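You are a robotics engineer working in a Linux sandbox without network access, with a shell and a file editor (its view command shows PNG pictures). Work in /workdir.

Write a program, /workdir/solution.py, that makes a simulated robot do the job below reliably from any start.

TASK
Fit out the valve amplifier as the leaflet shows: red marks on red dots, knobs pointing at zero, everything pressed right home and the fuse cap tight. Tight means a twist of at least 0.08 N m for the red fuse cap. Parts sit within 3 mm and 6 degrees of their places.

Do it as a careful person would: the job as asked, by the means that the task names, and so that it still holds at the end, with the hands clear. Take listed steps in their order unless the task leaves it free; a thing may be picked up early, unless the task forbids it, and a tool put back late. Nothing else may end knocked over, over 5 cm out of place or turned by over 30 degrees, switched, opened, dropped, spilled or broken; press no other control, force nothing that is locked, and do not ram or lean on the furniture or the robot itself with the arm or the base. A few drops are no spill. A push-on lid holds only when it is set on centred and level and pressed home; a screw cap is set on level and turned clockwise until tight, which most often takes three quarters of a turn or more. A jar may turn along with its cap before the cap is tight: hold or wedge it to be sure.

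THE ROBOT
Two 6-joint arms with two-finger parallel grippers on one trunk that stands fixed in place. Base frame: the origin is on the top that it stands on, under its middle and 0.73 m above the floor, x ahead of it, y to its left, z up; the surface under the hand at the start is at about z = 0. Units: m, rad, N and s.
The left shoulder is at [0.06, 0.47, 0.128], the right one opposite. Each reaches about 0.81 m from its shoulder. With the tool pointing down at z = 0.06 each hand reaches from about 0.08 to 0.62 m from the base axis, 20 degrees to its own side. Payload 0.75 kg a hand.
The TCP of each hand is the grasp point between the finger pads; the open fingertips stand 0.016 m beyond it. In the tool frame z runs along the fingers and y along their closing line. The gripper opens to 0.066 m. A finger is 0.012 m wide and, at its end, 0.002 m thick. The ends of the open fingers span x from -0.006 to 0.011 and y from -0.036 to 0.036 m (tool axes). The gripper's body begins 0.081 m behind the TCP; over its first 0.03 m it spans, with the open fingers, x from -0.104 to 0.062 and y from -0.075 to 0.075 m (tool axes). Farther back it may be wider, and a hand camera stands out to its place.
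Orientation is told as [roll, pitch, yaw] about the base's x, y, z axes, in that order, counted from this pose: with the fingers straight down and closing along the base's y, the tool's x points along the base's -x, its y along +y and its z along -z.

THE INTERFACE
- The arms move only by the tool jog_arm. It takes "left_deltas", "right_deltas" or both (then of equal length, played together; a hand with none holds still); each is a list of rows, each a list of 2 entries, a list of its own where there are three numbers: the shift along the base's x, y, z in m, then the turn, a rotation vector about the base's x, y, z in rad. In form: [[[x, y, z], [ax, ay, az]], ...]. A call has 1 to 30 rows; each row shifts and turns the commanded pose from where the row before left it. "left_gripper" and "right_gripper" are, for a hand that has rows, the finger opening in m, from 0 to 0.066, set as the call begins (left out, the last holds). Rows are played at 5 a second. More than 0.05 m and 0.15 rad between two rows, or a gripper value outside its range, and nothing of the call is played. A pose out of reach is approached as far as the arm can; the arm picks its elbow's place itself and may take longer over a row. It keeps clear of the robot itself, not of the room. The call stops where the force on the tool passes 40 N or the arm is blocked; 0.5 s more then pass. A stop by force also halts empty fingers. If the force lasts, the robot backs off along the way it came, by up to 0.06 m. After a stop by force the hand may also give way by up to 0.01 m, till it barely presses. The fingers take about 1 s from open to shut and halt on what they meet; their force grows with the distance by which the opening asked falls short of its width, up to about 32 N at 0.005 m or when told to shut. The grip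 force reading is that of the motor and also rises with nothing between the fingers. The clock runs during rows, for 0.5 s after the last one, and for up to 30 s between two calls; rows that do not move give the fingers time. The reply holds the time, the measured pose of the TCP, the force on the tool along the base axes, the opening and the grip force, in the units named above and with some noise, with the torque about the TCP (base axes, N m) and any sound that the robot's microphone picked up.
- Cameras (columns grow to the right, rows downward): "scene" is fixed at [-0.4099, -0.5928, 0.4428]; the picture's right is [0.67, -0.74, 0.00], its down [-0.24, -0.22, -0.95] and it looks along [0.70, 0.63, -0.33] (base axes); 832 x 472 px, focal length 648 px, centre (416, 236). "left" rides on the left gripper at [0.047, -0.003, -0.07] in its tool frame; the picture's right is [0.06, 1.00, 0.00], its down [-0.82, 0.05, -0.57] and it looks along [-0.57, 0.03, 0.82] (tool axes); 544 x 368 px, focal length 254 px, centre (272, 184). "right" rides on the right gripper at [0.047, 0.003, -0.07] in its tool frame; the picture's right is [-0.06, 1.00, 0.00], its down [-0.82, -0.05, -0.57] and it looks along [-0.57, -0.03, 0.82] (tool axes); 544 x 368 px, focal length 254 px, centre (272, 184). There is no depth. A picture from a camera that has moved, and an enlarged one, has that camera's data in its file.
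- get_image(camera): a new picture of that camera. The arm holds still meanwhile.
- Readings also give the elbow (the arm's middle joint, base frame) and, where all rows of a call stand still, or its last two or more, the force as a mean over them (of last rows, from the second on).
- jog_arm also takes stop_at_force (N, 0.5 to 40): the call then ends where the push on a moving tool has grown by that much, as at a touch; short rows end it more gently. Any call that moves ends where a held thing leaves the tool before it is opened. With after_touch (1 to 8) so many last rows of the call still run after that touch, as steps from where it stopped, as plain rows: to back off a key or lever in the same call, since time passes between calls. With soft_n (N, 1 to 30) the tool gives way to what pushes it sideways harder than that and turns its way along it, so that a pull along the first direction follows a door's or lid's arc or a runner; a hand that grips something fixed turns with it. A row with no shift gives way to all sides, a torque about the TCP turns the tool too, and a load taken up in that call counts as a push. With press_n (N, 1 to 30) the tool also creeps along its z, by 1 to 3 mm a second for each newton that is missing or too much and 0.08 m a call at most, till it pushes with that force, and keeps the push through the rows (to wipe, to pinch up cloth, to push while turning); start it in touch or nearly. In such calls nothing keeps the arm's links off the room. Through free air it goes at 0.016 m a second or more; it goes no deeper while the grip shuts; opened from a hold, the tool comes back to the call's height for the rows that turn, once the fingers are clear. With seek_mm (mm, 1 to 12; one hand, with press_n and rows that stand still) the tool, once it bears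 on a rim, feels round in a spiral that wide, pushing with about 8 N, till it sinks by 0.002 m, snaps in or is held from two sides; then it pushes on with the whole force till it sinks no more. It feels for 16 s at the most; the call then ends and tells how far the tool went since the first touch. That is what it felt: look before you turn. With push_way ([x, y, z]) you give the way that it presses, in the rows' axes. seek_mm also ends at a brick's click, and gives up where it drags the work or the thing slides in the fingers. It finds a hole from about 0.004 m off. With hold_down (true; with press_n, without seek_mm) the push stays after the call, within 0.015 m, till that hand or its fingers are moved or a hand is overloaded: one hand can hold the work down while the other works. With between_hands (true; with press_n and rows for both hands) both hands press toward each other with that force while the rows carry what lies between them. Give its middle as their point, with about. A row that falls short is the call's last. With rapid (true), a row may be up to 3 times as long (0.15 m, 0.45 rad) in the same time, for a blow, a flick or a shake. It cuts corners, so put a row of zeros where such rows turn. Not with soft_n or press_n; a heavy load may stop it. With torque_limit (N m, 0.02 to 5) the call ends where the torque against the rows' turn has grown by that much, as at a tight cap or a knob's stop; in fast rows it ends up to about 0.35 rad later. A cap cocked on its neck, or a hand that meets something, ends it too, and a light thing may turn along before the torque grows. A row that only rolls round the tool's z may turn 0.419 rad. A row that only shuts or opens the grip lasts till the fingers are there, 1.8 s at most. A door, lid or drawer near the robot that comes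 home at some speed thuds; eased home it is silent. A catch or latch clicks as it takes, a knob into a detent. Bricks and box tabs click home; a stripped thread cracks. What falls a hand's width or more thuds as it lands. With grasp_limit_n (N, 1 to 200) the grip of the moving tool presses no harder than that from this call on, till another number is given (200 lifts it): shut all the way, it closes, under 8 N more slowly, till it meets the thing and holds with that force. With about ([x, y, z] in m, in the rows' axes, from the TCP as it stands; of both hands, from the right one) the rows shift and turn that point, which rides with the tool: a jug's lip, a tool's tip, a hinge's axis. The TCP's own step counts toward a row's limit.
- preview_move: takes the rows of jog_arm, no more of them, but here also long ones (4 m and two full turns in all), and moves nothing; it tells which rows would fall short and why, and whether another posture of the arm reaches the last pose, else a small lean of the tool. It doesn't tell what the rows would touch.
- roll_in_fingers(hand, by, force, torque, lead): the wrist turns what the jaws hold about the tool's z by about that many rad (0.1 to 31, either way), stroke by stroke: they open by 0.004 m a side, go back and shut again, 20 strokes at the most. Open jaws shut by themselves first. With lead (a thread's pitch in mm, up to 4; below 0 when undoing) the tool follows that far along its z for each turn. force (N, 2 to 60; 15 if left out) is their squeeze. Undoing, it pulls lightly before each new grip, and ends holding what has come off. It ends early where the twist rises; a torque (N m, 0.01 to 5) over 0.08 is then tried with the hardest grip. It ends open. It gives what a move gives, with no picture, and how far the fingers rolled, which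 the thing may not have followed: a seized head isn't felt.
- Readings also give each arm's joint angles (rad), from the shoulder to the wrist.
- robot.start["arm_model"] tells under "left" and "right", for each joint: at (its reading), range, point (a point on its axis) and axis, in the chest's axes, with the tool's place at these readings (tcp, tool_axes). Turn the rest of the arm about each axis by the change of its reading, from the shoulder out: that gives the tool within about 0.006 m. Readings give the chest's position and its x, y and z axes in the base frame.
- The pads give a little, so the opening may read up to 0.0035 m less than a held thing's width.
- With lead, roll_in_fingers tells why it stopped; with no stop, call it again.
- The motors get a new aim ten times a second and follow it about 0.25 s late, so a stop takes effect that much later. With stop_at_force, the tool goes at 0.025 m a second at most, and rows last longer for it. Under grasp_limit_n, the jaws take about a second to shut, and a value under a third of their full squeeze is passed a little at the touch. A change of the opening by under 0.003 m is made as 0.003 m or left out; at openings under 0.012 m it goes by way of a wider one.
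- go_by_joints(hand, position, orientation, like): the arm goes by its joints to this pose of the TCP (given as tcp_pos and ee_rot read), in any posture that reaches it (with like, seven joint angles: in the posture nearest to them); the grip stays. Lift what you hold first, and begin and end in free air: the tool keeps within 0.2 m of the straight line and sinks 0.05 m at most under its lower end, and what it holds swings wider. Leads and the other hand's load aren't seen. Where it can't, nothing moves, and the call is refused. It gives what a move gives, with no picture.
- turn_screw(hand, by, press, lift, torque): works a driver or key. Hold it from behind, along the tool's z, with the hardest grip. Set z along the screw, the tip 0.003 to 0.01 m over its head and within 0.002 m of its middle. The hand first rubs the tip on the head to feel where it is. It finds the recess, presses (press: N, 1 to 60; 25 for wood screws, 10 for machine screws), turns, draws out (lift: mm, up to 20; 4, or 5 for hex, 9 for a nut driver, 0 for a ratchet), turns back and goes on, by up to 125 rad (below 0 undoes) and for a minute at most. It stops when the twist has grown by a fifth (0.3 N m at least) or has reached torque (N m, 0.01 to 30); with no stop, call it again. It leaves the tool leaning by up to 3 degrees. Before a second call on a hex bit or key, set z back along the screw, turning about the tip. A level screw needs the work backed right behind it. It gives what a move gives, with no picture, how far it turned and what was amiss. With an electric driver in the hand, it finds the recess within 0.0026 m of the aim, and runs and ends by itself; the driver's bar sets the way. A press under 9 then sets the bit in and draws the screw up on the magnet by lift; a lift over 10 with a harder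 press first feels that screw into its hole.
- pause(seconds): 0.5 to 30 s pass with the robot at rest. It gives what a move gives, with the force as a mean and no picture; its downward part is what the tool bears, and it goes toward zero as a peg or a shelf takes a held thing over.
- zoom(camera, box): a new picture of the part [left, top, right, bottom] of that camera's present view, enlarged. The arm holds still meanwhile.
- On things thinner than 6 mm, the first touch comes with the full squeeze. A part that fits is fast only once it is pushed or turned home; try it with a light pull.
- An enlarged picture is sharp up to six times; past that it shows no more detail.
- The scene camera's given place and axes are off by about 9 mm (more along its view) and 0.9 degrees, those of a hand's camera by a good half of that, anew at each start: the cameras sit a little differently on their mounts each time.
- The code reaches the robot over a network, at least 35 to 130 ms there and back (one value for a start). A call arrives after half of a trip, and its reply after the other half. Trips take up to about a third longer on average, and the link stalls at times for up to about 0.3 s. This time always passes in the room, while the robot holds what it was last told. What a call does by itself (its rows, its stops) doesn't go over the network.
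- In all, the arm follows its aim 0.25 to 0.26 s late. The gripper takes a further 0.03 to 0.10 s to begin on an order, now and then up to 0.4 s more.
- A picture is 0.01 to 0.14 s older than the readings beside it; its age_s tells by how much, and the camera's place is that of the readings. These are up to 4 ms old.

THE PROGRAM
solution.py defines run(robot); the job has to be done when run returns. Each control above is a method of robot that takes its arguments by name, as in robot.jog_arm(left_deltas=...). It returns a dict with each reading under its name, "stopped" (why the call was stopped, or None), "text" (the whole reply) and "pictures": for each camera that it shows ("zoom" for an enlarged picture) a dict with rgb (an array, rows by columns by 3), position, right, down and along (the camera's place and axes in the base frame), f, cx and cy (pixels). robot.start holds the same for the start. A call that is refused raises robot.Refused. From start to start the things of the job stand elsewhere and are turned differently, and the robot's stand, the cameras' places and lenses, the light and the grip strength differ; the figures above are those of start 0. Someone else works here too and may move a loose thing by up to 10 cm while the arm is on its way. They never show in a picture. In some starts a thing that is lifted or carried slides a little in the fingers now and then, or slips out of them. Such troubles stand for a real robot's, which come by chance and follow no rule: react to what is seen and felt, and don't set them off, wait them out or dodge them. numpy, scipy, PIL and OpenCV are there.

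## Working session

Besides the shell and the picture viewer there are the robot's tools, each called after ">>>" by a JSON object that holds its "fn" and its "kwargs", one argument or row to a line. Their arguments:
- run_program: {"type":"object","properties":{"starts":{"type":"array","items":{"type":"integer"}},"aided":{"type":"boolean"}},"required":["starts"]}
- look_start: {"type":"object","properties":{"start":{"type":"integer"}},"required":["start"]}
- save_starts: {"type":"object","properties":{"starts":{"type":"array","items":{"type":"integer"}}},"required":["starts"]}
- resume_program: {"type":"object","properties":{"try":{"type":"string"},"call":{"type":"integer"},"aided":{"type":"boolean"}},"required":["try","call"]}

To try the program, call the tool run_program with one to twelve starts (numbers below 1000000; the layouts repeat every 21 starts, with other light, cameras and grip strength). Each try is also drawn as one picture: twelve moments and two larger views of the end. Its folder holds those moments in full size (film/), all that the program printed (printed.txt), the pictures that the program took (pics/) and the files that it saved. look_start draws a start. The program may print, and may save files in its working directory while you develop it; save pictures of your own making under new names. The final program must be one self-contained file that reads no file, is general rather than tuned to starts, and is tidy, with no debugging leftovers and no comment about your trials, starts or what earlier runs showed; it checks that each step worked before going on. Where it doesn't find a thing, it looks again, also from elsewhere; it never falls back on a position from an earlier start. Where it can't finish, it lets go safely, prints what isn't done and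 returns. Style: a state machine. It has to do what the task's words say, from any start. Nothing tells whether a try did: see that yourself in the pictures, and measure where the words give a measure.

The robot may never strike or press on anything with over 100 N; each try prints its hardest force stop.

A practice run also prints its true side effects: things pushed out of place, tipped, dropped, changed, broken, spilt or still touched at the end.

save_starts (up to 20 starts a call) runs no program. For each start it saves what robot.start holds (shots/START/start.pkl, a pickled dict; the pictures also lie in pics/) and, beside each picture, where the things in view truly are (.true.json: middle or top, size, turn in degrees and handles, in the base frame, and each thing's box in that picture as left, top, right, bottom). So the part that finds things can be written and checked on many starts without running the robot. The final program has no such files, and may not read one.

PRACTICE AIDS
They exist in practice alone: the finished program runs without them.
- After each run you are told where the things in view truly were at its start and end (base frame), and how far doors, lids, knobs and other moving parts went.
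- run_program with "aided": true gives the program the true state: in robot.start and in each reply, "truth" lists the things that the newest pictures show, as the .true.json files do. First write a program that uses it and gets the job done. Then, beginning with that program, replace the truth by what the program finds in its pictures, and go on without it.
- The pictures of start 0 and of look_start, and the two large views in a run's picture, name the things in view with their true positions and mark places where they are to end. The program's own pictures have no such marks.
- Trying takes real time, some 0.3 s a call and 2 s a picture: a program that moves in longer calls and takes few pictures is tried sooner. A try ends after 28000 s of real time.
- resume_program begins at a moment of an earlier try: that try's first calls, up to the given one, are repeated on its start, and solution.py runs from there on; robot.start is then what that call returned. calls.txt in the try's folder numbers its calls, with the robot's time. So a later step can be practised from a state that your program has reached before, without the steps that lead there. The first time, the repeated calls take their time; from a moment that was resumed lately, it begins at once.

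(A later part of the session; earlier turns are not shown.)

```bash
cd /workdir && cat src/90_job.py && cat src/30_arm.py
```

```text
# ------------------------------------------------------------------------------------------------
# The job as a state machine. Each state does one thing, checks it, and names the next state.
# ------------------------------------------------------------------------------------------------

SETBACKS_PER_STEP = 14
SEATED = 1.5 * MM
# A picture that makes no sense can also fail in the arithmetic.
FAULTS = Setback, ValueError, IndexError, TypeError, ArithmeticError, cv2.error


class State(Enum):
    CALIBRATE = auto()
    FIND_CHASSIS = auto()
    SURVEY = auto()
    SEARCH = auto()
    CHOOSE = auto()
    LOCATE = auto()
    TAKE = auto()
    CARRY = auto()
    SET_DOWN = auto()
    HAND_OVER = auto()
    BRING = auto()
    ALIGN = auto()
    PRESS = auto()
    RELEASE = auto()
    SEAT = auto()
    SCREW = auto()
    CHECK = auto()
    PRESS_HOME = auto()
    RECOVER = auto()
    FINISH = auto()
    END = auto()


class Job:
    """Setbacks and legs of the way are counted for each step, fumbles and lowerings since a part was last taken."""

    def __init__(self, robot):
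        self.cell = Cell(robot)
        self.steps = list(STEPS)
        self.state = State.CALIBRATE
        self.calibrated = self.surveyed = self.searched = False
        self.setbacks = self.legs = self.fumbles = self.lowerings = 0
        self.thing = self.last_had = self.plan = self.insertion = self.error = None

    @property
    def lacking(self):
        """The kinds of things of which fewer are known than there are."""
        known = [thing.kind for thing in self.cell.things]
        return [kind for group in INVENTORY for kind in group if known.count(kind) < group.count(kind)]

    def run(self):
        while self.state is not State.END:
            trace("state", job=self)
            try:
                self.state = getattr(self, self.state.name.lower())()
            except FAULTS as setback:
                self.note(setback)
                self.state = State.CHOOSE if isinstance(setback, Slid) else State.RECOVER
                if self.setbacks > SETBACKS_PER_STEP:
                    self.state = State.FINISH

    def note(self, setback):
        print(f"{self.state.name}: {setback}")
        trace("setback", setback=setback, job=self)
        self.setbacks += 1
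        self.fumbles += not isinstance(setback, Slid)
        self.cell.unrest = min(0.4 * self.setbacks, 1.6)
        self.surveyed &= not isinstance(setback, Missing)

    # Getting to know the cell

    def calibrate(self):
        self.cell.calibrate()
        self.calibrated = True
        return State.SURVEY

    def find_chassis(self):
        cell = self.cell
        arm = cell.other(cell.holder) if cell.holder else cell.nearest(place(cell.chassis))
        cell.park(cell.other(arm))
        cell.find_chassis(arm, CALIBRATED)
        return State.CHOOSE

    def survey(self):
        self.cell.survey()
        if self.lacking and self.setbacks < 2:
            raise Missing(self.lacking[0])
        self.surveyed, self.searched, self.fumbles = True, False, 0
        return State.CHOOSE

    def search(self):
        self.searched = True
        thing = search_near(self.cell, self.last_had.kind, self.last_had.middle)
        if thing:
            self.cell.things.append(thing)
            self.surveyed, self.fumbles = True, 0
        return State.CHOOSE

    # Getting a part to its place

    def choose(self):
        cell = self.cell
        if not self.steps:
            return State.FINISH
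        if self.insertion and self.thing.home is not None:
            self.insertion.chassis = self.insertion.watched = cell.chassis
            self.insertion.watch()
            return State.CHECK
        if self.fumbles >= 3 and not cell.holder and self.thing in cell.loose(self.steps[0].kind):
            raise cell.refute(self.thing)
        if not self.surveyed:
            lost = self.last_had and self.last_had.kind in self.lacking
            return State.SEARCH if lost and not self.searched else State.SURVEY
        if cell.holder:
            self.plan = Plan(cell, self.thing, self.steps[0])
            return State.CARRY if self.fumbles < 3 else State.SET_DOWN
        things = cell.loose(self.steps[0].kind)
        if not things:
            raise Missing(self.steps[0].kind)
        self.thing = things[cell.varied(np.array([0.2 * lean(thing.pose) for thing in things])).argmin()]
        return State.LOCATE

    def locate(self):
        cell, thing = self.cell, self.thing
        blocks = cell.loose(VALVE_BLOCK) if thing.kind in PLUG_INS and not upright(thing.pose) else []
        for target in [*blocks, thing]:
            view = locate(cell, target)
        if thing.kind is not self.steps[0].kind:
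            return State.CHOOSE
        if thing.kind.shape.marks:
            find_mark(cell, thing, view)
        else:
            thing.turn_known = True
        if upright(thing.pose) and not thing.turn_known:
            raise Setback(f"the mark of the {thing.kind.name} does not show")
        self.last_had = thing
        return State.TAKE

    def take(self):
        self.plan = Plan(self.cell, self.thing, self.steps[0])
        arm, grip = self.plan.choose_grip()
        take(self.cell, arm, self.thing, grip)
        self.fumbles, self.lowerings, self.searched = 0, 0, False
        return State.CARRY

    def carry(self):
        return (State.SET_DOWN, State.BRING, State.HAND_OVER)[self.plan.costs_ahead(self.cell.holder).argmin()]

    def set_down(self):
        arm = self.cell.holder
        self.lowerings += 1
        set_down(self.cell, arm, self.plan.choose_rest(arm, in_the_open=self.lowerings > 3))
        self.count_leg()
        return State.CHOOSE

    def hand_over(self):
        arm = self.cell.holder
        hand_over(self.cell, arm, self.plan.choose_taking(arm))
        self.count_leg()
        return State.CARRY

    def count_leg(self):
        self.fumbles = 0
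        self.legs += 1
        if self.legs > 4:
            raise Setback(f"the {self.thing.kind.name} has been passed on again and again")

    def bring(self):
        arm = self.cell.holder
        self.insertion = Insertion(self.cell, arm, self.plan.choose_home(arm))
        self.insertion.arrive()
        return State.ALIGN

    # Fitting it

    def align(self):
        self.insertion.align()
        return State.PRESS

    def press(self):
        if self.insertion.press() or not self.insertion.draw_out():
            return State.RELEASE
        self.insertion.try_anew()
        return State.ALIGN

    def release(self):
        self.thing.home = self.insertion.home
        let_go(self.cell, self.insertion.arm)
        self.cell.set_chassis(self.cell.chassis)
        return State.CHECK

    def seat(self):
        self.insertion.seatings += 1
        seat_cap(self.cell, self.thing, self.error[2, 3])
        self.insertion.watch()
        return State.CHECK

    def screw(self):
        screw_tight(self.cell, self.thing, max(self.error[2, 3], 0), self.insertion.easy_twists)
        self.insertion.presses += 1
        self.insertion.watch()
        return State.CHECK

    def check(self):
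        insertion, kind = self.insertion, self.thing.kind
        self.error = error = insertion.inspect()
        insertion.looks += 1
        if error is None and not insertion.snapped:
            if insertion.looks >= 3:
                self.insertion = None
                raise self.cell.refute(self.thing)
            raise Setback(f"the {kind.name} does not show in its place")
        if kind is CAP and error[2, 3] > CAP_ON_RIM and insertion.seatings <= self.setbacks:
            return State.SEAT
        if kind is CAP and not insertion.presses:
            return State.SCREW
        seated = error is None or error[2, 3] < SEATED
        if insertion.presses < 2 and not (seated and (insertion.snapped or insertion.presses or kind is FUSE)):
            return State.SCREW if kind is CAP else State.PRESS_HOME
        if not seated and error[2, 3] > 2 * SEATED:
            print(f"Not done: the {kind.name} stands {error[2, 3] / MM:.0f} mm proud.")
        trace("done", job=self)
        self.steps.pop(0)
        self.thing = self.last_had = self.insertion = None
        self.setbacks = self.legs = self.fumbles = self.cell.unrest = 0
        return State.CHOOSE

    def press_home(self):
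        self.insertion.press_home(max(self.error[2, 3], 0))
        self.insertion.watch()
        return State.CHECK

    # Setbacks, and the end

    def recover(self):
        """Frees both hands from what they touch, and forgets a part that has slipped out."""
        cell = self.cell
        for arm in cell.arms:
            if arm.has_lost_hold():
                cell.things.remove(arm.carried())
                arm.held, self.surveyed = None, False
        if self.insertion and self.insertion.at_its_place and not self.insertion.draw_out():
            return State.RELEASE
        for arm in cell.arms:
            if cell.room(arm) < 0.015:
                if not arm.held and arm.gap < MM:
                    arm.set_gap(arm.opening + 0.012)
                arm.back_off(UP if arm.held else -arm.tool[:3, 2])
        return State.FIND_CHASSIS if self.calibrated else State.CALIBRATE

    def finish(self):
        cell = self.cell
        for action in [self.free_hands, self.put_away, *(partial(cell.park, arm) for arm in cell.arms)]:
            for _ in range(3):
                try:
                    action()
                    break
                except FAULTS as setback:
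                    self.note(setback)
        print("Not done: " + ", ".join(step.kind.name for step in self.steps) if self.steps else "All parts are fitted.")
        return State.END

    def free_hands(self):
        if self.recover() is State.RELEASE:
            self.release()

    def put_away(self):
        """Sets a part that is still held down wherever it can rest."""
        arm = self.cell.holder
        if arm:
            set_down(self.cell, arm, self.plan.choose_rest(arm, in_the_open=True))


def run(robot):
    Job(robot).run()
# ------------------------------------------------------------------------------------------------
# One arm with its gripper and camera. The joints are soft and stick, so every move leads the
# motors' aim by the sag and the friction, and exact moves are corrected on the readings.
# ------------------------------------------------------------------------------------------------

WIDE_OPEN = 0.066
STAND_OFF = 0.06
STICKING = np.array([4.0, 9.0, 7.5, 3.0, 3.5, 5.0]) * 1e-3
COMPLIANCE = np.array([6.5, 5.0, 5.0, 8.0, 10.0, 60.0]) * 1e-3
SAG_PER_LEVER = np.array([[0, 25, 0, 0, 0, 0], [0, 32, 37, 0, 0, 0], [0, 0, 0, 88, 60, 0]]) * 1e-3
ROW_SHIFT, ROW_TURN, ROWS_PER_CALL = 0.046, 0.138, 30
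IDLE_FORCE, BEARING_FORCE, MOST_FORCE = 4.0, 17.0, 34.0
STILL_ROW = [[0.0, 0.0, 0.0], [0.0, 0.0, 0.0]]


def camera_pose(picture):
    left, _, right = np.linalg.svd(np.array([picture[key] for key in ("right", "down", "along")]).T)
    pose = shift(picture["position"])
    pose[:3, :3] = left @ right
    return pose


class Link:
    """The robot's controls, with the newest readings and the count of parts heard to snap home."""

    def __init__(self, robot):
        self.robot = robot
        self.readings = robot.start
        self.snaps = 0

    def call(self, control, **arguments):
        try:
            reply = getattr(self.robot, control)(**arguments)
        except self.robot.Refused as refusal:
            raise Setback(f"{control} was refused: {refusal}") from refusal
        if "left_tcp_pos" in reply:
            self.readings = reply
        self.snaps += ("snap" in str(reply.get("heard"))) - ("pop" in str(reply.get("heard")))
        return reply


class Arm:
    def __init__(self, link, name):
        self.link, self.name, self.side = link, name, SIDES[name]
        self.offsets = np.zeros(6)
        self.lead = np.zeros(6)
        self.gap = WIDE_OPEN
        self.held = self.grip = None
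        self.refused = []
        picture = link.robot.start["pictures"][name]
        self.mount = self.given_mount = inverse(self.read_pose()) @ camera_pose(picture)
        self.size = np.array(picture["rgb"].shape[1::-1])
        self.focal = picture["f"]

    # Readings

    def reading(self, key):
        return np.array(self.link.readings[f"{self.name}_{key}"], float)

    def read_pose(self):
        pose = shift(self.reading("tcp_pos"))
        pose[:3, :3] = Rotation.from_euler("xyz", self.reading("ee_rot")).as_matrix()
        return pose @ turn("y", np.pi)

    def read_joints(self):
        """The motors' angles; the tool's pose gives them with more digits than their own reading."""
        rough = self.reading("joint angles")[[0, 1, 3, 4, 5, 6]] * [-self.side, 1, 1, -self.side, 1, -self.side]
        fine = solve_joints(self.side, self.read_pose(), 1 if rough[4] >= 0 else -1)
        return fine if np.all(np.abs(fine - rough) < 0.01) else rough

    @property
    def joints(self):
        return self.read_joints() + self.offsets

    @property
    def tool(self):
        return tool_pose(self.side, self.joints)

    @property
    def opening(self):
        return float(self.reading("opening"))

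    # What it holds

    def carried(self):
        """The held thing, with its pose brought up to date."""
        self.held.pose = self.tool @ inverse(self.grip.pose)
        return self.held

    @property
    def load(self):
        """The held thing as balls in the tool's frame, with some room for it to swing."""
        if self.held is None:
            return None
        centres, radii = placed_balls(inverse(self.grip.pose), self.held.kind.balls)
        return np.column_stack([centres, radii + 0.1 * length(centres)])

    def has_lost_hold(self):
        """Whether the held thing has left the fingers; with a very thin one their opening does not tell."""
        return bool(self.held) and (self.grip.lost or 4 * MM < self.grip.width and self.opening < max(self.grip.width - 0.012, 1.2 * MM))

    # Reach

    def solve(self, tools, margin=0.0):
        """The joints for tool pose(s), NaN where out of reach or within the margin of a limit."""
        joints = solve_joints(self.side, tools)
        return np.where(self.leeway(joints)[..., None] >= margin, joints, np.nan)

    def leeway(self, joints):
        """How far the joints are from their limits and from postures that the robot has refused.

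        An elbow that is nearly straight gains little reach by turning, so its leeway counts less.
        """
        motors = joints - self.offsets
        return np.min([np.minimum((motors - JOINT_LOW) * [1, 1, 0.3, 1, 1, 1], JOINT_HIGH - motors).min(-1),
                       *(length(joints - posture) - 0.15 for posture in self.refused)], 0)

    def within_range(self, joints):
        return np.clip(joints, JOINT_LOW + self.offsets + [0.1, 0.1, 0.25, 0.1, 0.1, 0.1], JOINT_HIGH + self.offsets - 0.1)

    # Motion

    def sag(self, joints):
        frames = link_poses(self.side, joints)
        masses = place(frames[2]), place(frames[3]), place(frames[5], UP * HAND / 2)
        return -sum(per_lever * jacobian(self.side, joints, point)[..., 2, :]
                    for per_lever, point in zip(SAG_PER_LEVER, masses))

    def aim_for(self, joints, lead):
        return tool_pose(self.side, joints - self.offsets - self.sag(joints) + lead)

    def leads_for(self, path):
        """By how much the aim has to lead the joints along a path, against their friction."""
        leads = [self.lead]
        for step in np.diff(path, axis=0):
            leads.append(np.clip(leads[-1] + 4 * step, -STICKING, STICKING))
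        return np.array(leads)

    def plan_rows(self, path, pace):
        """Rows that run through the joint path, easing in and out, and the aim's lead at their end."""
        path = np.vstack([self.joints, path])
        steps = np.maximum(1, np.ceil(np.abs(np.diff(path, axis=0)).max(1) / 0.02)).astype(int)
        dense = np.vstack([np.linspace(a, b, n, endpoint=False) for a, b, n in zip(path, path[1:], steps)]
                          + [path[-1]])
        leads = self.leads_for(dense)
        aims = self.aim_for(dense, leads)
        effort = np.maximum(length(np.diff(place(aims), axis=0)) / ROW_SHIFT,
                            length(rotation_vector(aims[1:] @ inverse(aims[:-1]))) / ROW_TURN)
        effort = np.maximum(effort, np.abs(np.diff(dense, axis=0)).max(1) / 0.25)
        progress = np.concatenate([[0], np.cumsum(effort + 1e-9)])
        speeds = np.ones(int(progress[-1] / pace + 2.0))
        speeds[[0, -1]] = 0.5
        marks = np.concatenate([[0], np.cumsum(speeds)]) * progress[-1] / speeds.sum()
        table = np.hstack([dense, leads])
        samples = np.array([np.interp(marks, progress, column) for column in table.T]).T
        return self.rows_through(self.aim_for(samples[:, :6], samples[:, 6:])), leads[-1]

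    @staticmethod
    def rows_through(aims):
        shifts = np.diff(place(aims), axis=0)
        turns = rotation_vector(aims[1:] @ inverse(aims[:-1]))
        return [[a.tolist(), b.tolist()] for a, b in zip(shifts, turns)]

    def jog(self, rows, gap=None, **options):
        if gap is not None:
            self.gap = float(np.clip(gap, 0, WIDE_OPEN))
            options[f"{self.name}_gripper"] = self.gap
        reply = self.link.call("jog_arm", **{f"{self.name}_deltas": rows}, **options)
        if self.held and "left the tool" in str(reply["stopped"]):
            self.grip.lost = True
        return reply

    def can_follow(self, path):
        """Whether the robot's own check lets the whole path through."""
        rows, _ = self.plan_rows(path, 1.0)
        merged = []
        for chunk in np.array_split(np.array(rows), min(len(rows), ROWS_PER_CALL)):
            swing = np.eye(4)
            for vector in chunk[:, 1]:
                swing = motion([0, 0, 0, *vector]) @ swing
            merged.append([chunk[:, 0].sum(0).tolist(), rotation_vector(swing).tolist()])
        reply = self.link.call("preview_move", **{f"{self.name}_deltas": merged})
        return "fall short" not in reply["text"]

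    def play(self, rows, gap=None):
        """Plays rows in free air; a stop or a row that falls short is a setback."""
        for first in range(0, len(rows), ROWS_PER_CALL):
            reply = self.jog(rows[first:first + ROWS_PER_CALL], gap)
            if reply["stopped"] or "out of reach" in reply["text"]:
                self.lead = np.zeros(6)
                raise Setback(f"the {self.name} arm was held up: {reply['stopped'] or 'out of reach'}")

    def follow(self, path, pace=1.0, gap=None):
        rows, self.lead = self.plan_rows(path, pace)
        self.play(rows, gap)

    def reach(self, tools):
        """The joints for tool pose(s) that have to be in reach."""
        joints = self.solve(tools, margin=-0.012)
        if not np.isfinite(joints).all():
            raise Setback(f"the {self.name} arm cannot reach that far")
        return joints

    def line(self, tool, pace=0.25, gap=None):
        """Takes the tool along a straight line."""
        self.follow(self.reach(between(self.tool, tool, 8)[1:]), pace, gap)

    def back_off(self, way, distance=STAND_OFF):
        """Takes the tool that way, as far as is in reach."""
        joints = self.solve(shift(np.linspace(0, distance, 9)[1:, None] * way) @ self.tool, margin=-0.012)
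        path = list(itertools.takewhile(lambda posture: np.isfinite(posture[0]), joints))
        if path:
            self.follow(path, 0.2)

    def rates(self, joints, way):
        """How fast the joints turn (rad/m) while the tool goes that way."""
        return np.linalg.solve(jacobian(self.side, joints, place(tool_pose(self.side, joints))), [*way, 0, 0, 0])

    def lead_along(self, joints, way):
        """The lead that keeps the joints going while the tool goes that way."""
        return STICKING * np.clip(self.rates(joints, way) / 0.3, -1, 1)

    def settle(self, target, onward, points=((0, 0, 0),), tolerance=0.7 * MM, tries=4):
        """Brings points of the tool's frame to where the target pose puts them.

        Each try backs off a little and comes in again the way that the tool is to go on, so the
        joints stick alike each time and the error that was read can be taken off. A tool that bears
        on something stays where it is.
        """
        goal = self.reach(target)
        sweep = np.outer([-2, -2, -0.8, 0.1, 0.7, 1, 1], np.where(self.rates(goal, onward) < 0, -STICKING, STICKING))
        for _ in range(tries):
            misses = moved(self.tool, points) - moved(target, points)
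            if length(misses - 0.6 * np.outer(misses @ onward, onward)).max() < tolerance:
                break
            if -self.reading("wrist_force") @ onward > BEARING_FORCE:
                return self.relax(onward)
            start, aims = self.aim_for(self.joints, self.lead), self.aim_for(goal, sweep)
            self.lead = sweep[-1]
            self.play(self.rows_through(np.concatenate([between(start, aims[0], 3)[:-1], aims])))

    def push(self, way, distance, point, limit):
        """Takes the tool straight along the way; the point, in its frame, is where it may meet something.

        Where it is held up, the aim is led by as much as the soft joints give under a force along
        the way alone, till something snaps home or the force has grown by limit(distance left).
        Returns the distance left.
        """
        target, left = shift(way * distance) @ self.tool, distance
        aim, force, felt, snaps = self.aim_for(self.joints, self.lead), 0.0, [], self.link.snaps
        while left > 0.6 * MM:
            pose = shift(-way * max(left - 2.5 * MM, 0)) @ target
            goal = self.reach(pose)
            torques = jacobian(self.side, goal, place(pose, point))[:3].T @ way * force
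            aim, last = self.aim_for(goal, self.lead_along(goal, way) + COMPLIANCE * torques), aim
            reply = self.jog(self.rows_through(between(last, aim, 3)))
            left, before = (place(target, point) - place(self.tool, point)) @ way, left
            felt.append(-self.reading("wrist_force") @ way)
            trace("push", arm=self, force=force, left=left, miss=numbers(inverse(shift(place(target, point))) @ self.tool @ inverse(target) @ shift(place(target, point))), reply=reply)
            if reply["stopped"]:
                self.lead = np.zeros(6)
                return left
            if before - left < MM:
                most = min(min(*felt[:2], IDLE_FORCE) + limit(left), MOST_FORCE)
                if self.link.snaps > snaps or felt[-1] > most or force > limit(left) + 6:
                    break
                force += 2.5
            elif before - left > 4 * MM:
                force = max(force - 2.5, 0.0)
        self.lead = solve_joints(self.side, aim) - self.read_joints() + self.sag(self.joints)
        self.relax(way)
        return left

    def relax(self, way):
        """Takes the force off after a push."""
        lead = self.lead_along(self.joints, way) / 2
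        self.jog(self.rows_through(between(self.aim_for(self.joints, self.lead), self.aim_for(self.joints, lead), 4)))
        self.lead = lead

    def seek(self, way, reach_mm):
        """Feels round, pushing along the way, till what the hand holds sinks into its hole; returns how far it sank."""
        trace("seek", arm=self, before=True)
        before = place(self.tool)
        self.jog([STILL_ROW] * 3, press_n=10, seek_mm=reach_mm, push_way=way.tolist())
        trace("seek", arm=self, before=False)
        self.lead = np.zeros(6)
        return (place(self.tool) - before) @ way

    def set_gap(self, gap, **options):
        return self.jog([STILL_ROW] * 4, gap, **options)

    # Camera

    def look(self, points=None, margin=0.0):
        """A picture, enlarged round the points if there are any."""
        if points is None:
            return View(self.link.call("get_image", camera=self.name)["pictures"][self.name], self)
        local = moved(inverse(self.tool @ self.mount), points)
        depth = np.maximum(local[:, 2:], 0.02)
        pixels = self.size / 2 + self.focal * local[:, :2] / depth
        room = self.focal * margin / depth
        low = np.clip((pixels - room).min(0), 0, self.size)
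        high = np.clip((pixels + room).max(0), 0, self.size)
        share = np.clip(((high - low) / self.size).max(), 1 / 5, 1)
        if share > 0.9:
            return self.look()
        half = self.size * share / 2
        middle = np.clip((low + high) / 2, half, self.size - half)
        box = np.round([*(middle - half), *(middle + half)]).astype(int).tolist()
        return View(self.link.call("zoom", camera=self.name, box=box)["pictures"]["zoom"], self)
```

```bash
cd /workdir && cat src/84_inserting.py && cat src/54_shapes.py
```

```text
# ------------------------------------------------------------------------------------------------
# Fitting a part to the chassis. One hand holds it, and both cameras see it with the chassis.
# ------------------------------------------------------------------------------------------------

HOVER = 4 * MM
# How far an arm's readings may be off, and a view that is placed by the chassis's marks.
ARM_ERROR, VIEW_ERROR = 2 * MM, 0.4 * MM
RIM_FORCE, LIGHT_PULL = 12.0, 10.0
# A part is past the rim when no more than this share of its way is left.
PAST_RIM = 0.75
# Where to aim each time that a part has stopped on the rim: a valve is turned, the rest step aside.
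TWISTS = turn("z", DEG * np.array([0, 0, 4, -4, 8, -8]))
SIDESTEPS = shift(1.4 * MM * np.array([[0, 0, 0], [0, 0, 0], [1, 0, 0], [-1, 0, 0], [0, 1, 0], [0, -1, 0]]))


class Insertion:
    """The chassis has one pose that suits the holding arm, with what is left of its errors, and one as it is watched."""

    def __init__(self, cell, arm, home):
        self.cell, self.arm, self.home = cell, arm, home
        self.watcher, self.thing, self.kind = cell.other(arm), arm.held, arm.held.kind
        self.chassis = self.watched = cell.chassis
        self.nudges = TWISTS if self.kind in PLUG_INS else SIDESTEPS
        self.near_spots = SPOT_PLACES[np.argsort(length(SPOT_PLACES - place(home)))[:30]]
        self.snaps = cell.link.snaps
        self.tries = self.looks = self.seatings = self.presses = 0
        self.easy_twists = []

    @property
    def snapped(self):
        return self.cell.link.snaps > self.snaps

    @property
    def down(self):
        return -self.chassis[:3, 2]

    @property
    def floor(self):
        """The height below which the part is hidden in the chassis."""
        return place(self.chassis @ self.home)[2] + (self.kind.depth if self.kind is FUSE else -MM)

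    @property
    def feet(self):
        """The part's lowest points in the tool's frame."""
        return moved(inverse(self.arm.grip.pose), self.kind.tips)

    @property
    def reckoned(self):
        """The held part's pose in the frame of its home, by the arm's readings."""
        return inverse(self.chassis @ self.home) @ self.arm.carried().pose

    @property
    def height(self):
        return self.reckoned[2, 3]

    @property
    def at_its_place(self):
        """Whether the part is still held, and so low over its place that it may have caught there."""
        return (self.arm.held is self.thing and self.height < self.kind.depth + HOVER
                and length(place(self.reckoned)[:2]) < 0.015)

    def tool_at(self, height):
        return self.chassis @ shift(UP * height) @ self.home @ self.nudges[self.tries] @ self.arm.grip.pose

    def miss(self, pose):
        """How far aside the tips are, for a pose in the frame of the home."""
        return length((moved(pose, self.kind.tips) - self.kind.tips)[:, :2]).max()

    # Looking

    def watch(self):
        """Brings the other camera to where it sees the part's place, clear of the holding hand's way.

        It looks from another side than the holding hand's camera does.
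        """
        cell, arm = self.cell, self.arm
        tools = np.array([self.tool_at(self.kind.depth), self.tool_at(0), self.tool_at(0) @ shift(-UP * STAND_OFF)])
        stops = [arm_solids(arm, joints) for joints in (*arm.solve(tools, -0.2), arm.joints) if np.isfinite(joints[0])]
        home = self.chassis @ self.home
        points = moved(home, self.kind.balls[:, :3] * [1, 1, 0] + UP * (self.kind.depth + HOVER))
        points = np.unique(points.round(3), axis=0)
        joints, far, tilt, azimuth = vantages(self.watcher, place(home, UP * 0.02), [0.2, 0.25, 0.31, 0.38, 0.45],
                                              DEG * np.array([35, 45, 55, 65]), circle(24), circle(8))
        part = cell.sees(self.watcher, joints, points, self.thing, stops[0]).mean(1)
        marks = cell.sees(self.watcher, joints, moved(self.chassis, self.near_spots + UP * 2 * MM), more=stops[0]).mean(1)
        front = np.cos(azimuth - heading(home) - np.pi / 2) * (self.kind in PLUG_INS)
        sight = unit(place(home) - place(tools[0], CAMERA_ON_TOOL))
        alike = np.maximum(pointing(azimuth, tilt, 0)[:, :3, 2] @ sight - 0.65, 0)
        costs = 3 * far + 1.5 * np.abs(tilt - 55 * DEG) + 5 * alike - 3 * part - marks - 0.3 * front
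        costs += 12 * np.maximum(0.4 - marks, 0)
        cell.go_to_best(self.watcher, joints, costs + 0.05 * travel(self.watcher.joints, joints), sum(stops, []))

    def picture(self, arm):
        """A view of the part and its place, and the same with all parts left out."""
        points = np.vstack([moved(self.chassis, [*self.near_spots, place(self.home)]), moved(self.thing.pose, self.kind.balls[:, :3])])
        view = arm.look(points, 0.008)
        if arm is self.watcher:
            fingers = finger_corners(self.arm.tool, self.arm.opening)
            ranges = [length(corners[:4].mean(0) - place(view.pose)) for corners in fingers]
            view.blot([corners for corners, far in zip(fingers, ranges) if far < min(ranges) + 0.7 * self.arm.opening])
        return view, view.without([body for thing in {self.thing, *self.cell.fitted} for body in thing.bodies])

    def chassis_in(self, view, expected):
        """The chassis as a view shows it, or None."""
        chassis, seen = track_chassis(view, expected, CALIBRATED, (5 * MM, 3 * MM, 2 * MM, MM))
        trace("marks", count=len(seen))
        marked = len(seen) >= 7
        if self.kind in (FUSE, CAP):
            holder = (chassis if marked else expected) @ shift([*FUSE_HOLDER, PLATE])
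            fit = find_holder(view, holder, 3 * MM if marked else 8 * MM)
            trace("holder", view=view, fit=fit, thing=Thing(Kind("holder", HOLDER_SHAPE, [], [], ()), holder))
            if fit.score >= (FAIR_FIT if marked else PLAIN_FIT):
                return fit.pose @ shift([*-FUSE_HOLDER, -PLATE])
        return chassis if marked else None

    def look(self):
        """Finds the chassis anew.

        Returns the holding hand's view; the other's, if that shows the chassis, placed to suit the
        holding arm; and by how much that may be misplaced.
        """
        (own, own_bare), (side, side_bare) = self.picture(self.arm), self.picture(self.watcher)
        chassis, watched = self.chassis_in(own_bare, self.chassis), self.chassis_in(side_bare, self.watched)
        if chassis is None and watched is None:
            raise Setback("the chassis is not where it was")
        self.cell.set_chassis(watched if chassis is None else chassis)
        play = np.zeros((3, 3))
        if chassis is None:
            chassis = watched @ inverse(self.watched) @ self.chassis
            across = np.eye(3) - along(place(self.thing.pose) - place(side.pose))
            change, sight = glimpse_chassis(own_bare, chassis)
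            trace("glimpse", shift=sight is not None and (change / MM).round(1))
            chassis = shift(change) @ chassis
            play = ARM_ERROR * across if sight is None else ARM_ERROR * along(sight) + VIEW_ERROR * across
        self.chassis = chassis
        if watched is None:
            return own, [], play
        self.watched = watched
        return own, [side.taken_from(chassis @ inverse(watched) @ side.pose)], play

    def measure(self, widely=False):
        """Finds the held part and the chassis anew; returns the part's pose in the frame of its home."""
        if self.arm.has_lost_hold():
            raise Setback(f"the {self.kind.name} slipped out of the fingers")
        self.arm.carried()
        own, sides, play = self.look()
        # The holding arm creeps between the pictures.
        sides = [view.taken_from(own.tool @ inverse(self.arm.tool) @ view.pose) for view in sides]
        self.thing.pose = own.tool @ inverse(self.arm.grip.pose)
        fit = fit_held([own, *sides], self.thing, self.arm.grip, WIDE_REACHES[not widely:], floor=self.floor, play=play,
                       starts=likely_errors(self.kind)[:None if widely else 1])
        trace("measure", views=[own, *(view.taken_from(shift(fit.drift) @ view.pose) for view in sides)], thing=self.thing, fit=fit, error=inverse(shift(fit.drift) @ self.chassis @ self.home) @ fit.pose, arm=self.arm, chassis=shift(fit.drift) @ self.chassis)
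        if fit.score < 0.8 * GOOD_FIT:
            raise Setback(f"the {self.kind.name} does not show where the fingers should hold it")
        self.arm.grip.pose, self.chassis = inverse(fit.pose) @ own.tool, shift(fit.drift) @ self.chassis
        return self.reckoned

    def inspect(self):
        """The pose of the released part in the frame of its home, or None if it does not show there."""
        own, sides, play = self.look()
        home, views = self.chassis @ self.home, sides if play.any() else [own, *sides]
        aside = 1.5 * MM if len(views) > 1 else 0.4 * MM
        doubt = [aside, aside, 5 * MM, 0.02, 0.02, 0.1 if self.kind.shape.marks else 0.005]
        fit = best_fit(fit_outlines(views, self.kind.shape.pieces, home, home, doubt, (3 * MM, 1.5 * MM, MM), self.floor,
                                    shift(UP * height) @ home) for height in np.arange(0, self.kind.depth, 4 * MM))
        trace("inspect", views=views, thing=self.thing, fit=fit, error=inverse(home) @ fit.pose, chassis=self.chassis)
        return inverse(home) @ fit.pose if fit.score >= 0.8 * GOOD_FIT else None

    # Moving

    def arrive(self):
        """Brings the part high over its place, then down to where it is seen well."""
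        cell, arm = self.cell, self.arm
        cell.park(self.watcher)
        low = self.kind.depth + self.kind.headroom
        hovers = np.array([self.tool_at(height) for height in np.linspace(low, max(low, 0.11), 9)])
        joints = arm.solve(hovers, 0.02)
        steady = np.cumprod(np.abs(np.diff(joints, axis=0)).max(1) < 0.25).sum()
        cell.go(arm, arm.reach(hovers[steady]))
        check_hold(arm)
        self.watch()
        self.look()
        arm.line(self.tool_at(low), 0.2)
        self.measure(widely=True)
        arm.line(self.tool_at(low - 5 * MM), 0.15)

    def align(self):
        """Brings the part's tips just over its place."""
        height = self.kind.depth + HOVER
        for attempt in range(4):
            self.arm.line(self.tool_at(height), 0.12)
            self.arm.settle(self.tool_at(height), self.down, self.feet)
            error = inverse(self.nudges[self.tries]) @ self.measure(widely=attempt == 0)
            if self.miss(error) < MM and lean(error) < 1.5 * DEG and abs(heading(error)) < 1.5 * DEG:
                return
        if self.miss(error) > 2.2 * MM or lean(error) > 4 * DEG:
            raise Setback(f"the {self.kind.name} does not come to rest over its place")

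    def push(self):
        """Pushes the part down, gently as long as it may be on the rim; returns whether it is past the rim."""
        def past_rim(left):
            return left + self.kind.stop < PAST_RIM * self.kind.depth

        return past_rim(self.arm.push(self.down, self.height - self.kind.stop, self.feet.mean(0),
                                      lambda left: min(self.kind.push, np.inf if past_rim(left) else RIM_FORCE)))

    def press(self):
        """Pushes the part in, feeling for the way if it stops on the rim; returns whether it went in."""
        if not self.push() and not self.snapped and self.kind is not FUSE:
            sunk = self.arm.seek(self.down, 3)
            if sunk > (1 - PAST_RIM) * self.kind.depth and not self.snapped:
                self.push()
        deep = self.kind.depth + 2 * MM if self.kind is CAP else PAST_RIM * self.kind.depth
        if self.snapped or self.height > deep:
            return self.snapped
        if self.kind in (FUSE, CAP):
            # The fingers hide what the holder does not, so the look can only tell that the chassis has stayed.
            self.look()
        else:
            self.measure(widely=True)
        return self.height < deep and self.miss(self.reckoned) < 3.5 * MM and lean(self.reckoned) < 10 * DEG

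    def draw_out(self):
        """Draws the part up with a light pull; returns False if it holds fast."""
        way_out = max(self.kind.depth - self.height, 0) + HOVER
        if self.arm.push(-self.down, way_out, self.feet.mean(0), lambda _: LIGHT_PULL) > HOVER / 2:
            return False
        self.arm.back_off(-self.down, 2 * HOVER)
        return True

    def try_anew(self):
        self.tries = (self.tries + 1) % len(self.nudges)
        if self.tries == 0:
            raise Setback(f"the {self.kind.name} does not go into its place")
        check_hold(self.arm)
        self.measure(widely=True)

    def press_home(self, height):
        """Presses with the fingertips on the top of the released part, which stands that high."""
        cell, home, presses = self.cell, self.chassis @ self.home, presses_for(self.kind)
        costs = np.array([hold_costs(cell, arm, self.thing, home[None], presses, 0.02, 35 * DEG)[0] + (arm is self.watcher)
                          + 0.3 * travel(arm.joints, np.nan_to_num(arm.solve(home @ [press.pose for press in presses])))
                          for arm in cell.arms])
        if not np.isfinite(costs.min()):
            raise Setback(f"no hand can press on the {self.kind.name}")
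        which, index = np.unravel_index(cell.varied(costs).argmin(), costs.shape)
        arm, press = cell.arms[which], presses[index]
        cell.park(cell.other(arm))
        cell.go(arm, arm.reach(shift(UP * (height + 0.02)) @ home @ press.pose), press.gap)
        above = shift(UP * (height + HOVER)) @ home @ press.pose
        arm.line(above, 0.12)
        arm.settle(above, self.down, FINGERTIP)
        arm.push(self.down, height + HOVER + 5 * MM, FINGERTIP.mean(0), lambda _: MOST_FORCE)
        arm.back_off(UP)
        arm.set_gap(WIDE_OPEN)
        self.presses += 1
# ------------------------------------------------------------------------------------------------
# What the things look like. Each is a set of convex pieces, sizes in mm. A part's frame has z up
# and its mark toward -y, and its origin in the face that it sits on when it is home.
# ------------------------------------------------------------------------------------------------

# How a piece differs from what is round it, as weights of log R, G and B; None: in any way.
LOOKS = {"dark": (0.0, -0.5, -0.5), "bright": (0.4, 0.4, 0.2), "red": (0.7, -0.7, 0.0),
         "blue": (-0.7, 0.0, 0.7), "wood": (1.0, 0.0, -1.0), "cream": (1.1, 1.1, -1.7), "any": None}


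class Piece:
    """A solid piece hides all behind it, a glass one only the solid pieces, a flat one nothing."""

    def __init__(self, corners, look, weight=1.0, make="solid"):
        self.corners, self.look, self.weight, self.make = MM * np.array(corners, float), look, weight, make
        if make != "flat":
            self.faces = np.unique(ConvexHull(self.corners).equations.round(6), axis=0)

    def hides(self, eye, points):
        """Whether the piece lies between the eye and each of the points."""
        start = self.faces[:, :3] @ eye + self.faces[:, 3] + 0.15 * MM
        slope = (points - eye) @ self.faces[:, :3].T
        share = -start / np.where(slope == 0, 1e-12, slope)
        return np.where(slope < 0, share, 0).max(1) < np.where(slope >= 0, share, 1).min(1).clip(max=1)


def pins(places, depth=16, radius=1.55):
    return [Piece(lathe([(-depth, 0.6), (1.1 - depth, radius), (0, radius)], *place / MM, sides=12), "any", 0.7)
            for place in places]


def red_rib(radius, bottom, top):
    return Piece(brick((-1.7, 1.7), (-radius - 0.6, -radius + 0.2), (bottom, top)), "red", 3.0)


def mica(height):
    return Piece(lathe([(height - 0.35, 11), (height + 0.35, 11)]), "bright", 0.7, make="flat")


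def glass(profile):
    return Piece(lathe(profile), "any", 0.4, "glass")


@dataclass(eq=False)
class Shape:
    """The body looks the same all round its z axis, if there are marks; the marks tell its turn."""
    body: list
    marks: list = field(default_factory=list)

    @property
    def pieces(self):
        return self.body + self.marks

    @cached_property
    def corners(self):
        return np.vstack([piece.corners for piece in self.pieces])

    @cached_property
    def middle(self):
        return (self.corners.min(0) + self.corners.max(0)) / 2


def knob_shape(radius):
    return Shape([Piece(lathe([(0, radius + 1.7), (2.5, radius + 1.7)]), "cream"),
                  Piece(lathe([(2.5, radius), (17.8, radius), (19, radius - 1.2)]), "cream", 0.7),
                  Piece(lathe([(19, radius - 1.2)]), "bright", make="flat")],
                 [Piece(brick((-0.8, 0.8), (-radius + 0.5, -1), (19, 19.15)), "dark", 3.0),
                  Piece(brick((-0.8, 0.8), (-radius - 0.3, -radius), (3, 18)), "dark", 2.0)])


def guard_shape():
    feet = [(-77, -28), (77, -28), (77, 28), (-77, 28)]
    return Shape([Piece(rod((*foot, 0), (*foot, 104.5), 3.5).corners, "dark") for foot in feet]
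                 + [Piece(rod((*a, z), (*b, z), 1.8).corners, "dark", 0.5) for a, b in zip(feet, feet[1:] + feet[:1])
                    for z in (26, 52, 78)]
                 + [Piece(brick((-81, 81), (-31.5, 31.5), (104.5, 106.5)), "dark"),
                    Piece(brick((-24, 24), (-6, 6), (118, 132)), "wood", 3.0)]
                 + [Piece(brick((x - 3, x + 3), (-23, 23), (106.5,)), "bright", 0.5, make="flat")
                    for x in np.arange(-5.5, 6) * 11.85]
                 + pins(MM * np.array(feet), 11, 2.0))


VALVE_BASE = Piece(lathe([(0, 14.8), (0.5, 15.3), (20, 15.3)]), "dark", 1.5)
SMALL_VALVE_SHAPE = Shape([VALVE_BASE, glass([(20, 14), (24, 14.5), (62, 14.5), (69, 11), (73, 3)]), mica(30.8), mica(54)],
                          [red_rib(15.3, 1.7, 13.3), *pins(VALVE_PINS)])
LARGE_VALVE_SHAPE = Shape([VALVE_BASE, glass([(20, 14.3), (47, 18.8), (55, 19.4), (64, 16.8), (72, 13)]),
                           glass([(72, 13), (81, 12.5), (88, 8), (90, 2)]), mica(31), mica(72)],
                          [red_rib(15.3, 1.7, 13.3), *pins(VALVE_PINS)])
CAPACITOR_SHAPE = Shape([Piece(lathe([(0, 14.7), (0.8, 15.5), (13.8, 15.5)]), "dark"),
                         Piece(lathe([(13.8, 16.4), (14.3, 16.9), (60.5, 16.9), (62, 15.5)]), "blue"),
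                         Piece(lathe([(62, 13.5)]), "wood", make="flat")],
                        [red_rib(15.5, 1, 13), *pins(CAPACITOR_PINS)])
FUSE_SHAPE = Shape([Piece(lathe([(bottom, radius), (top, radius)], sides=16), "any")
                    for bottom, top, radius in ((0, 6, 3.15), (6, 26, 2.9), (26, 32, 3.15))]
                   + [Piece(lathe([(end, 2.7)], sides=16), "any", make="flat") for end in (0, 32)])
CAP_SHAPE = Shape([Piece(lathe([(0, 10.8), (20.5, 10.8), (22, 9.5)]), "red")])
LARGE_KNOB_SHAPE, SMALL_KNOB_SHAPE, GUARD_SHAPE = knob_shape(15.8), knob_shape(10.8), guard_shape()

BLOCK_TOP, FUSE_BLOCK_TOP = 21 * MM, 16 * MM
BLOCK_HOLES = MM * np.array([[x, y, 21] for x in (-33, 33) for y in (-33, 33)])
VALVE_BLOCK_SHAPE = Shape([Piece(brick((-62, 62), (-62, 62), (0, 21)), "wood")]
                          + [Piece(lathe([(21, 12)], x, y), "dark", make="flat") for x, y, _ in BLOCK_HOLES / MM])
FUSE_BLOCK_SHAPE = Shape([Piece(brick((-20, 20), (-20, 20), (0, 16)), "wood"),
                          Piece(brick((-20, 20), (-20, 20), (16,)), "bright", make="flat")])
HOLDER_SHAPE = Shape([Piece(lathe([(0, 10), (5, 10)]), "dark"), Piece(lathe([(5, 6.5), (11, 6.5)]), "any")])
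LEAFLET_SHAPE = Shape([Piece([[x, y, z] for x in (-210, 210) for y, z in ((-96, 2), (96, 265))], "bright", make="flat")])
```

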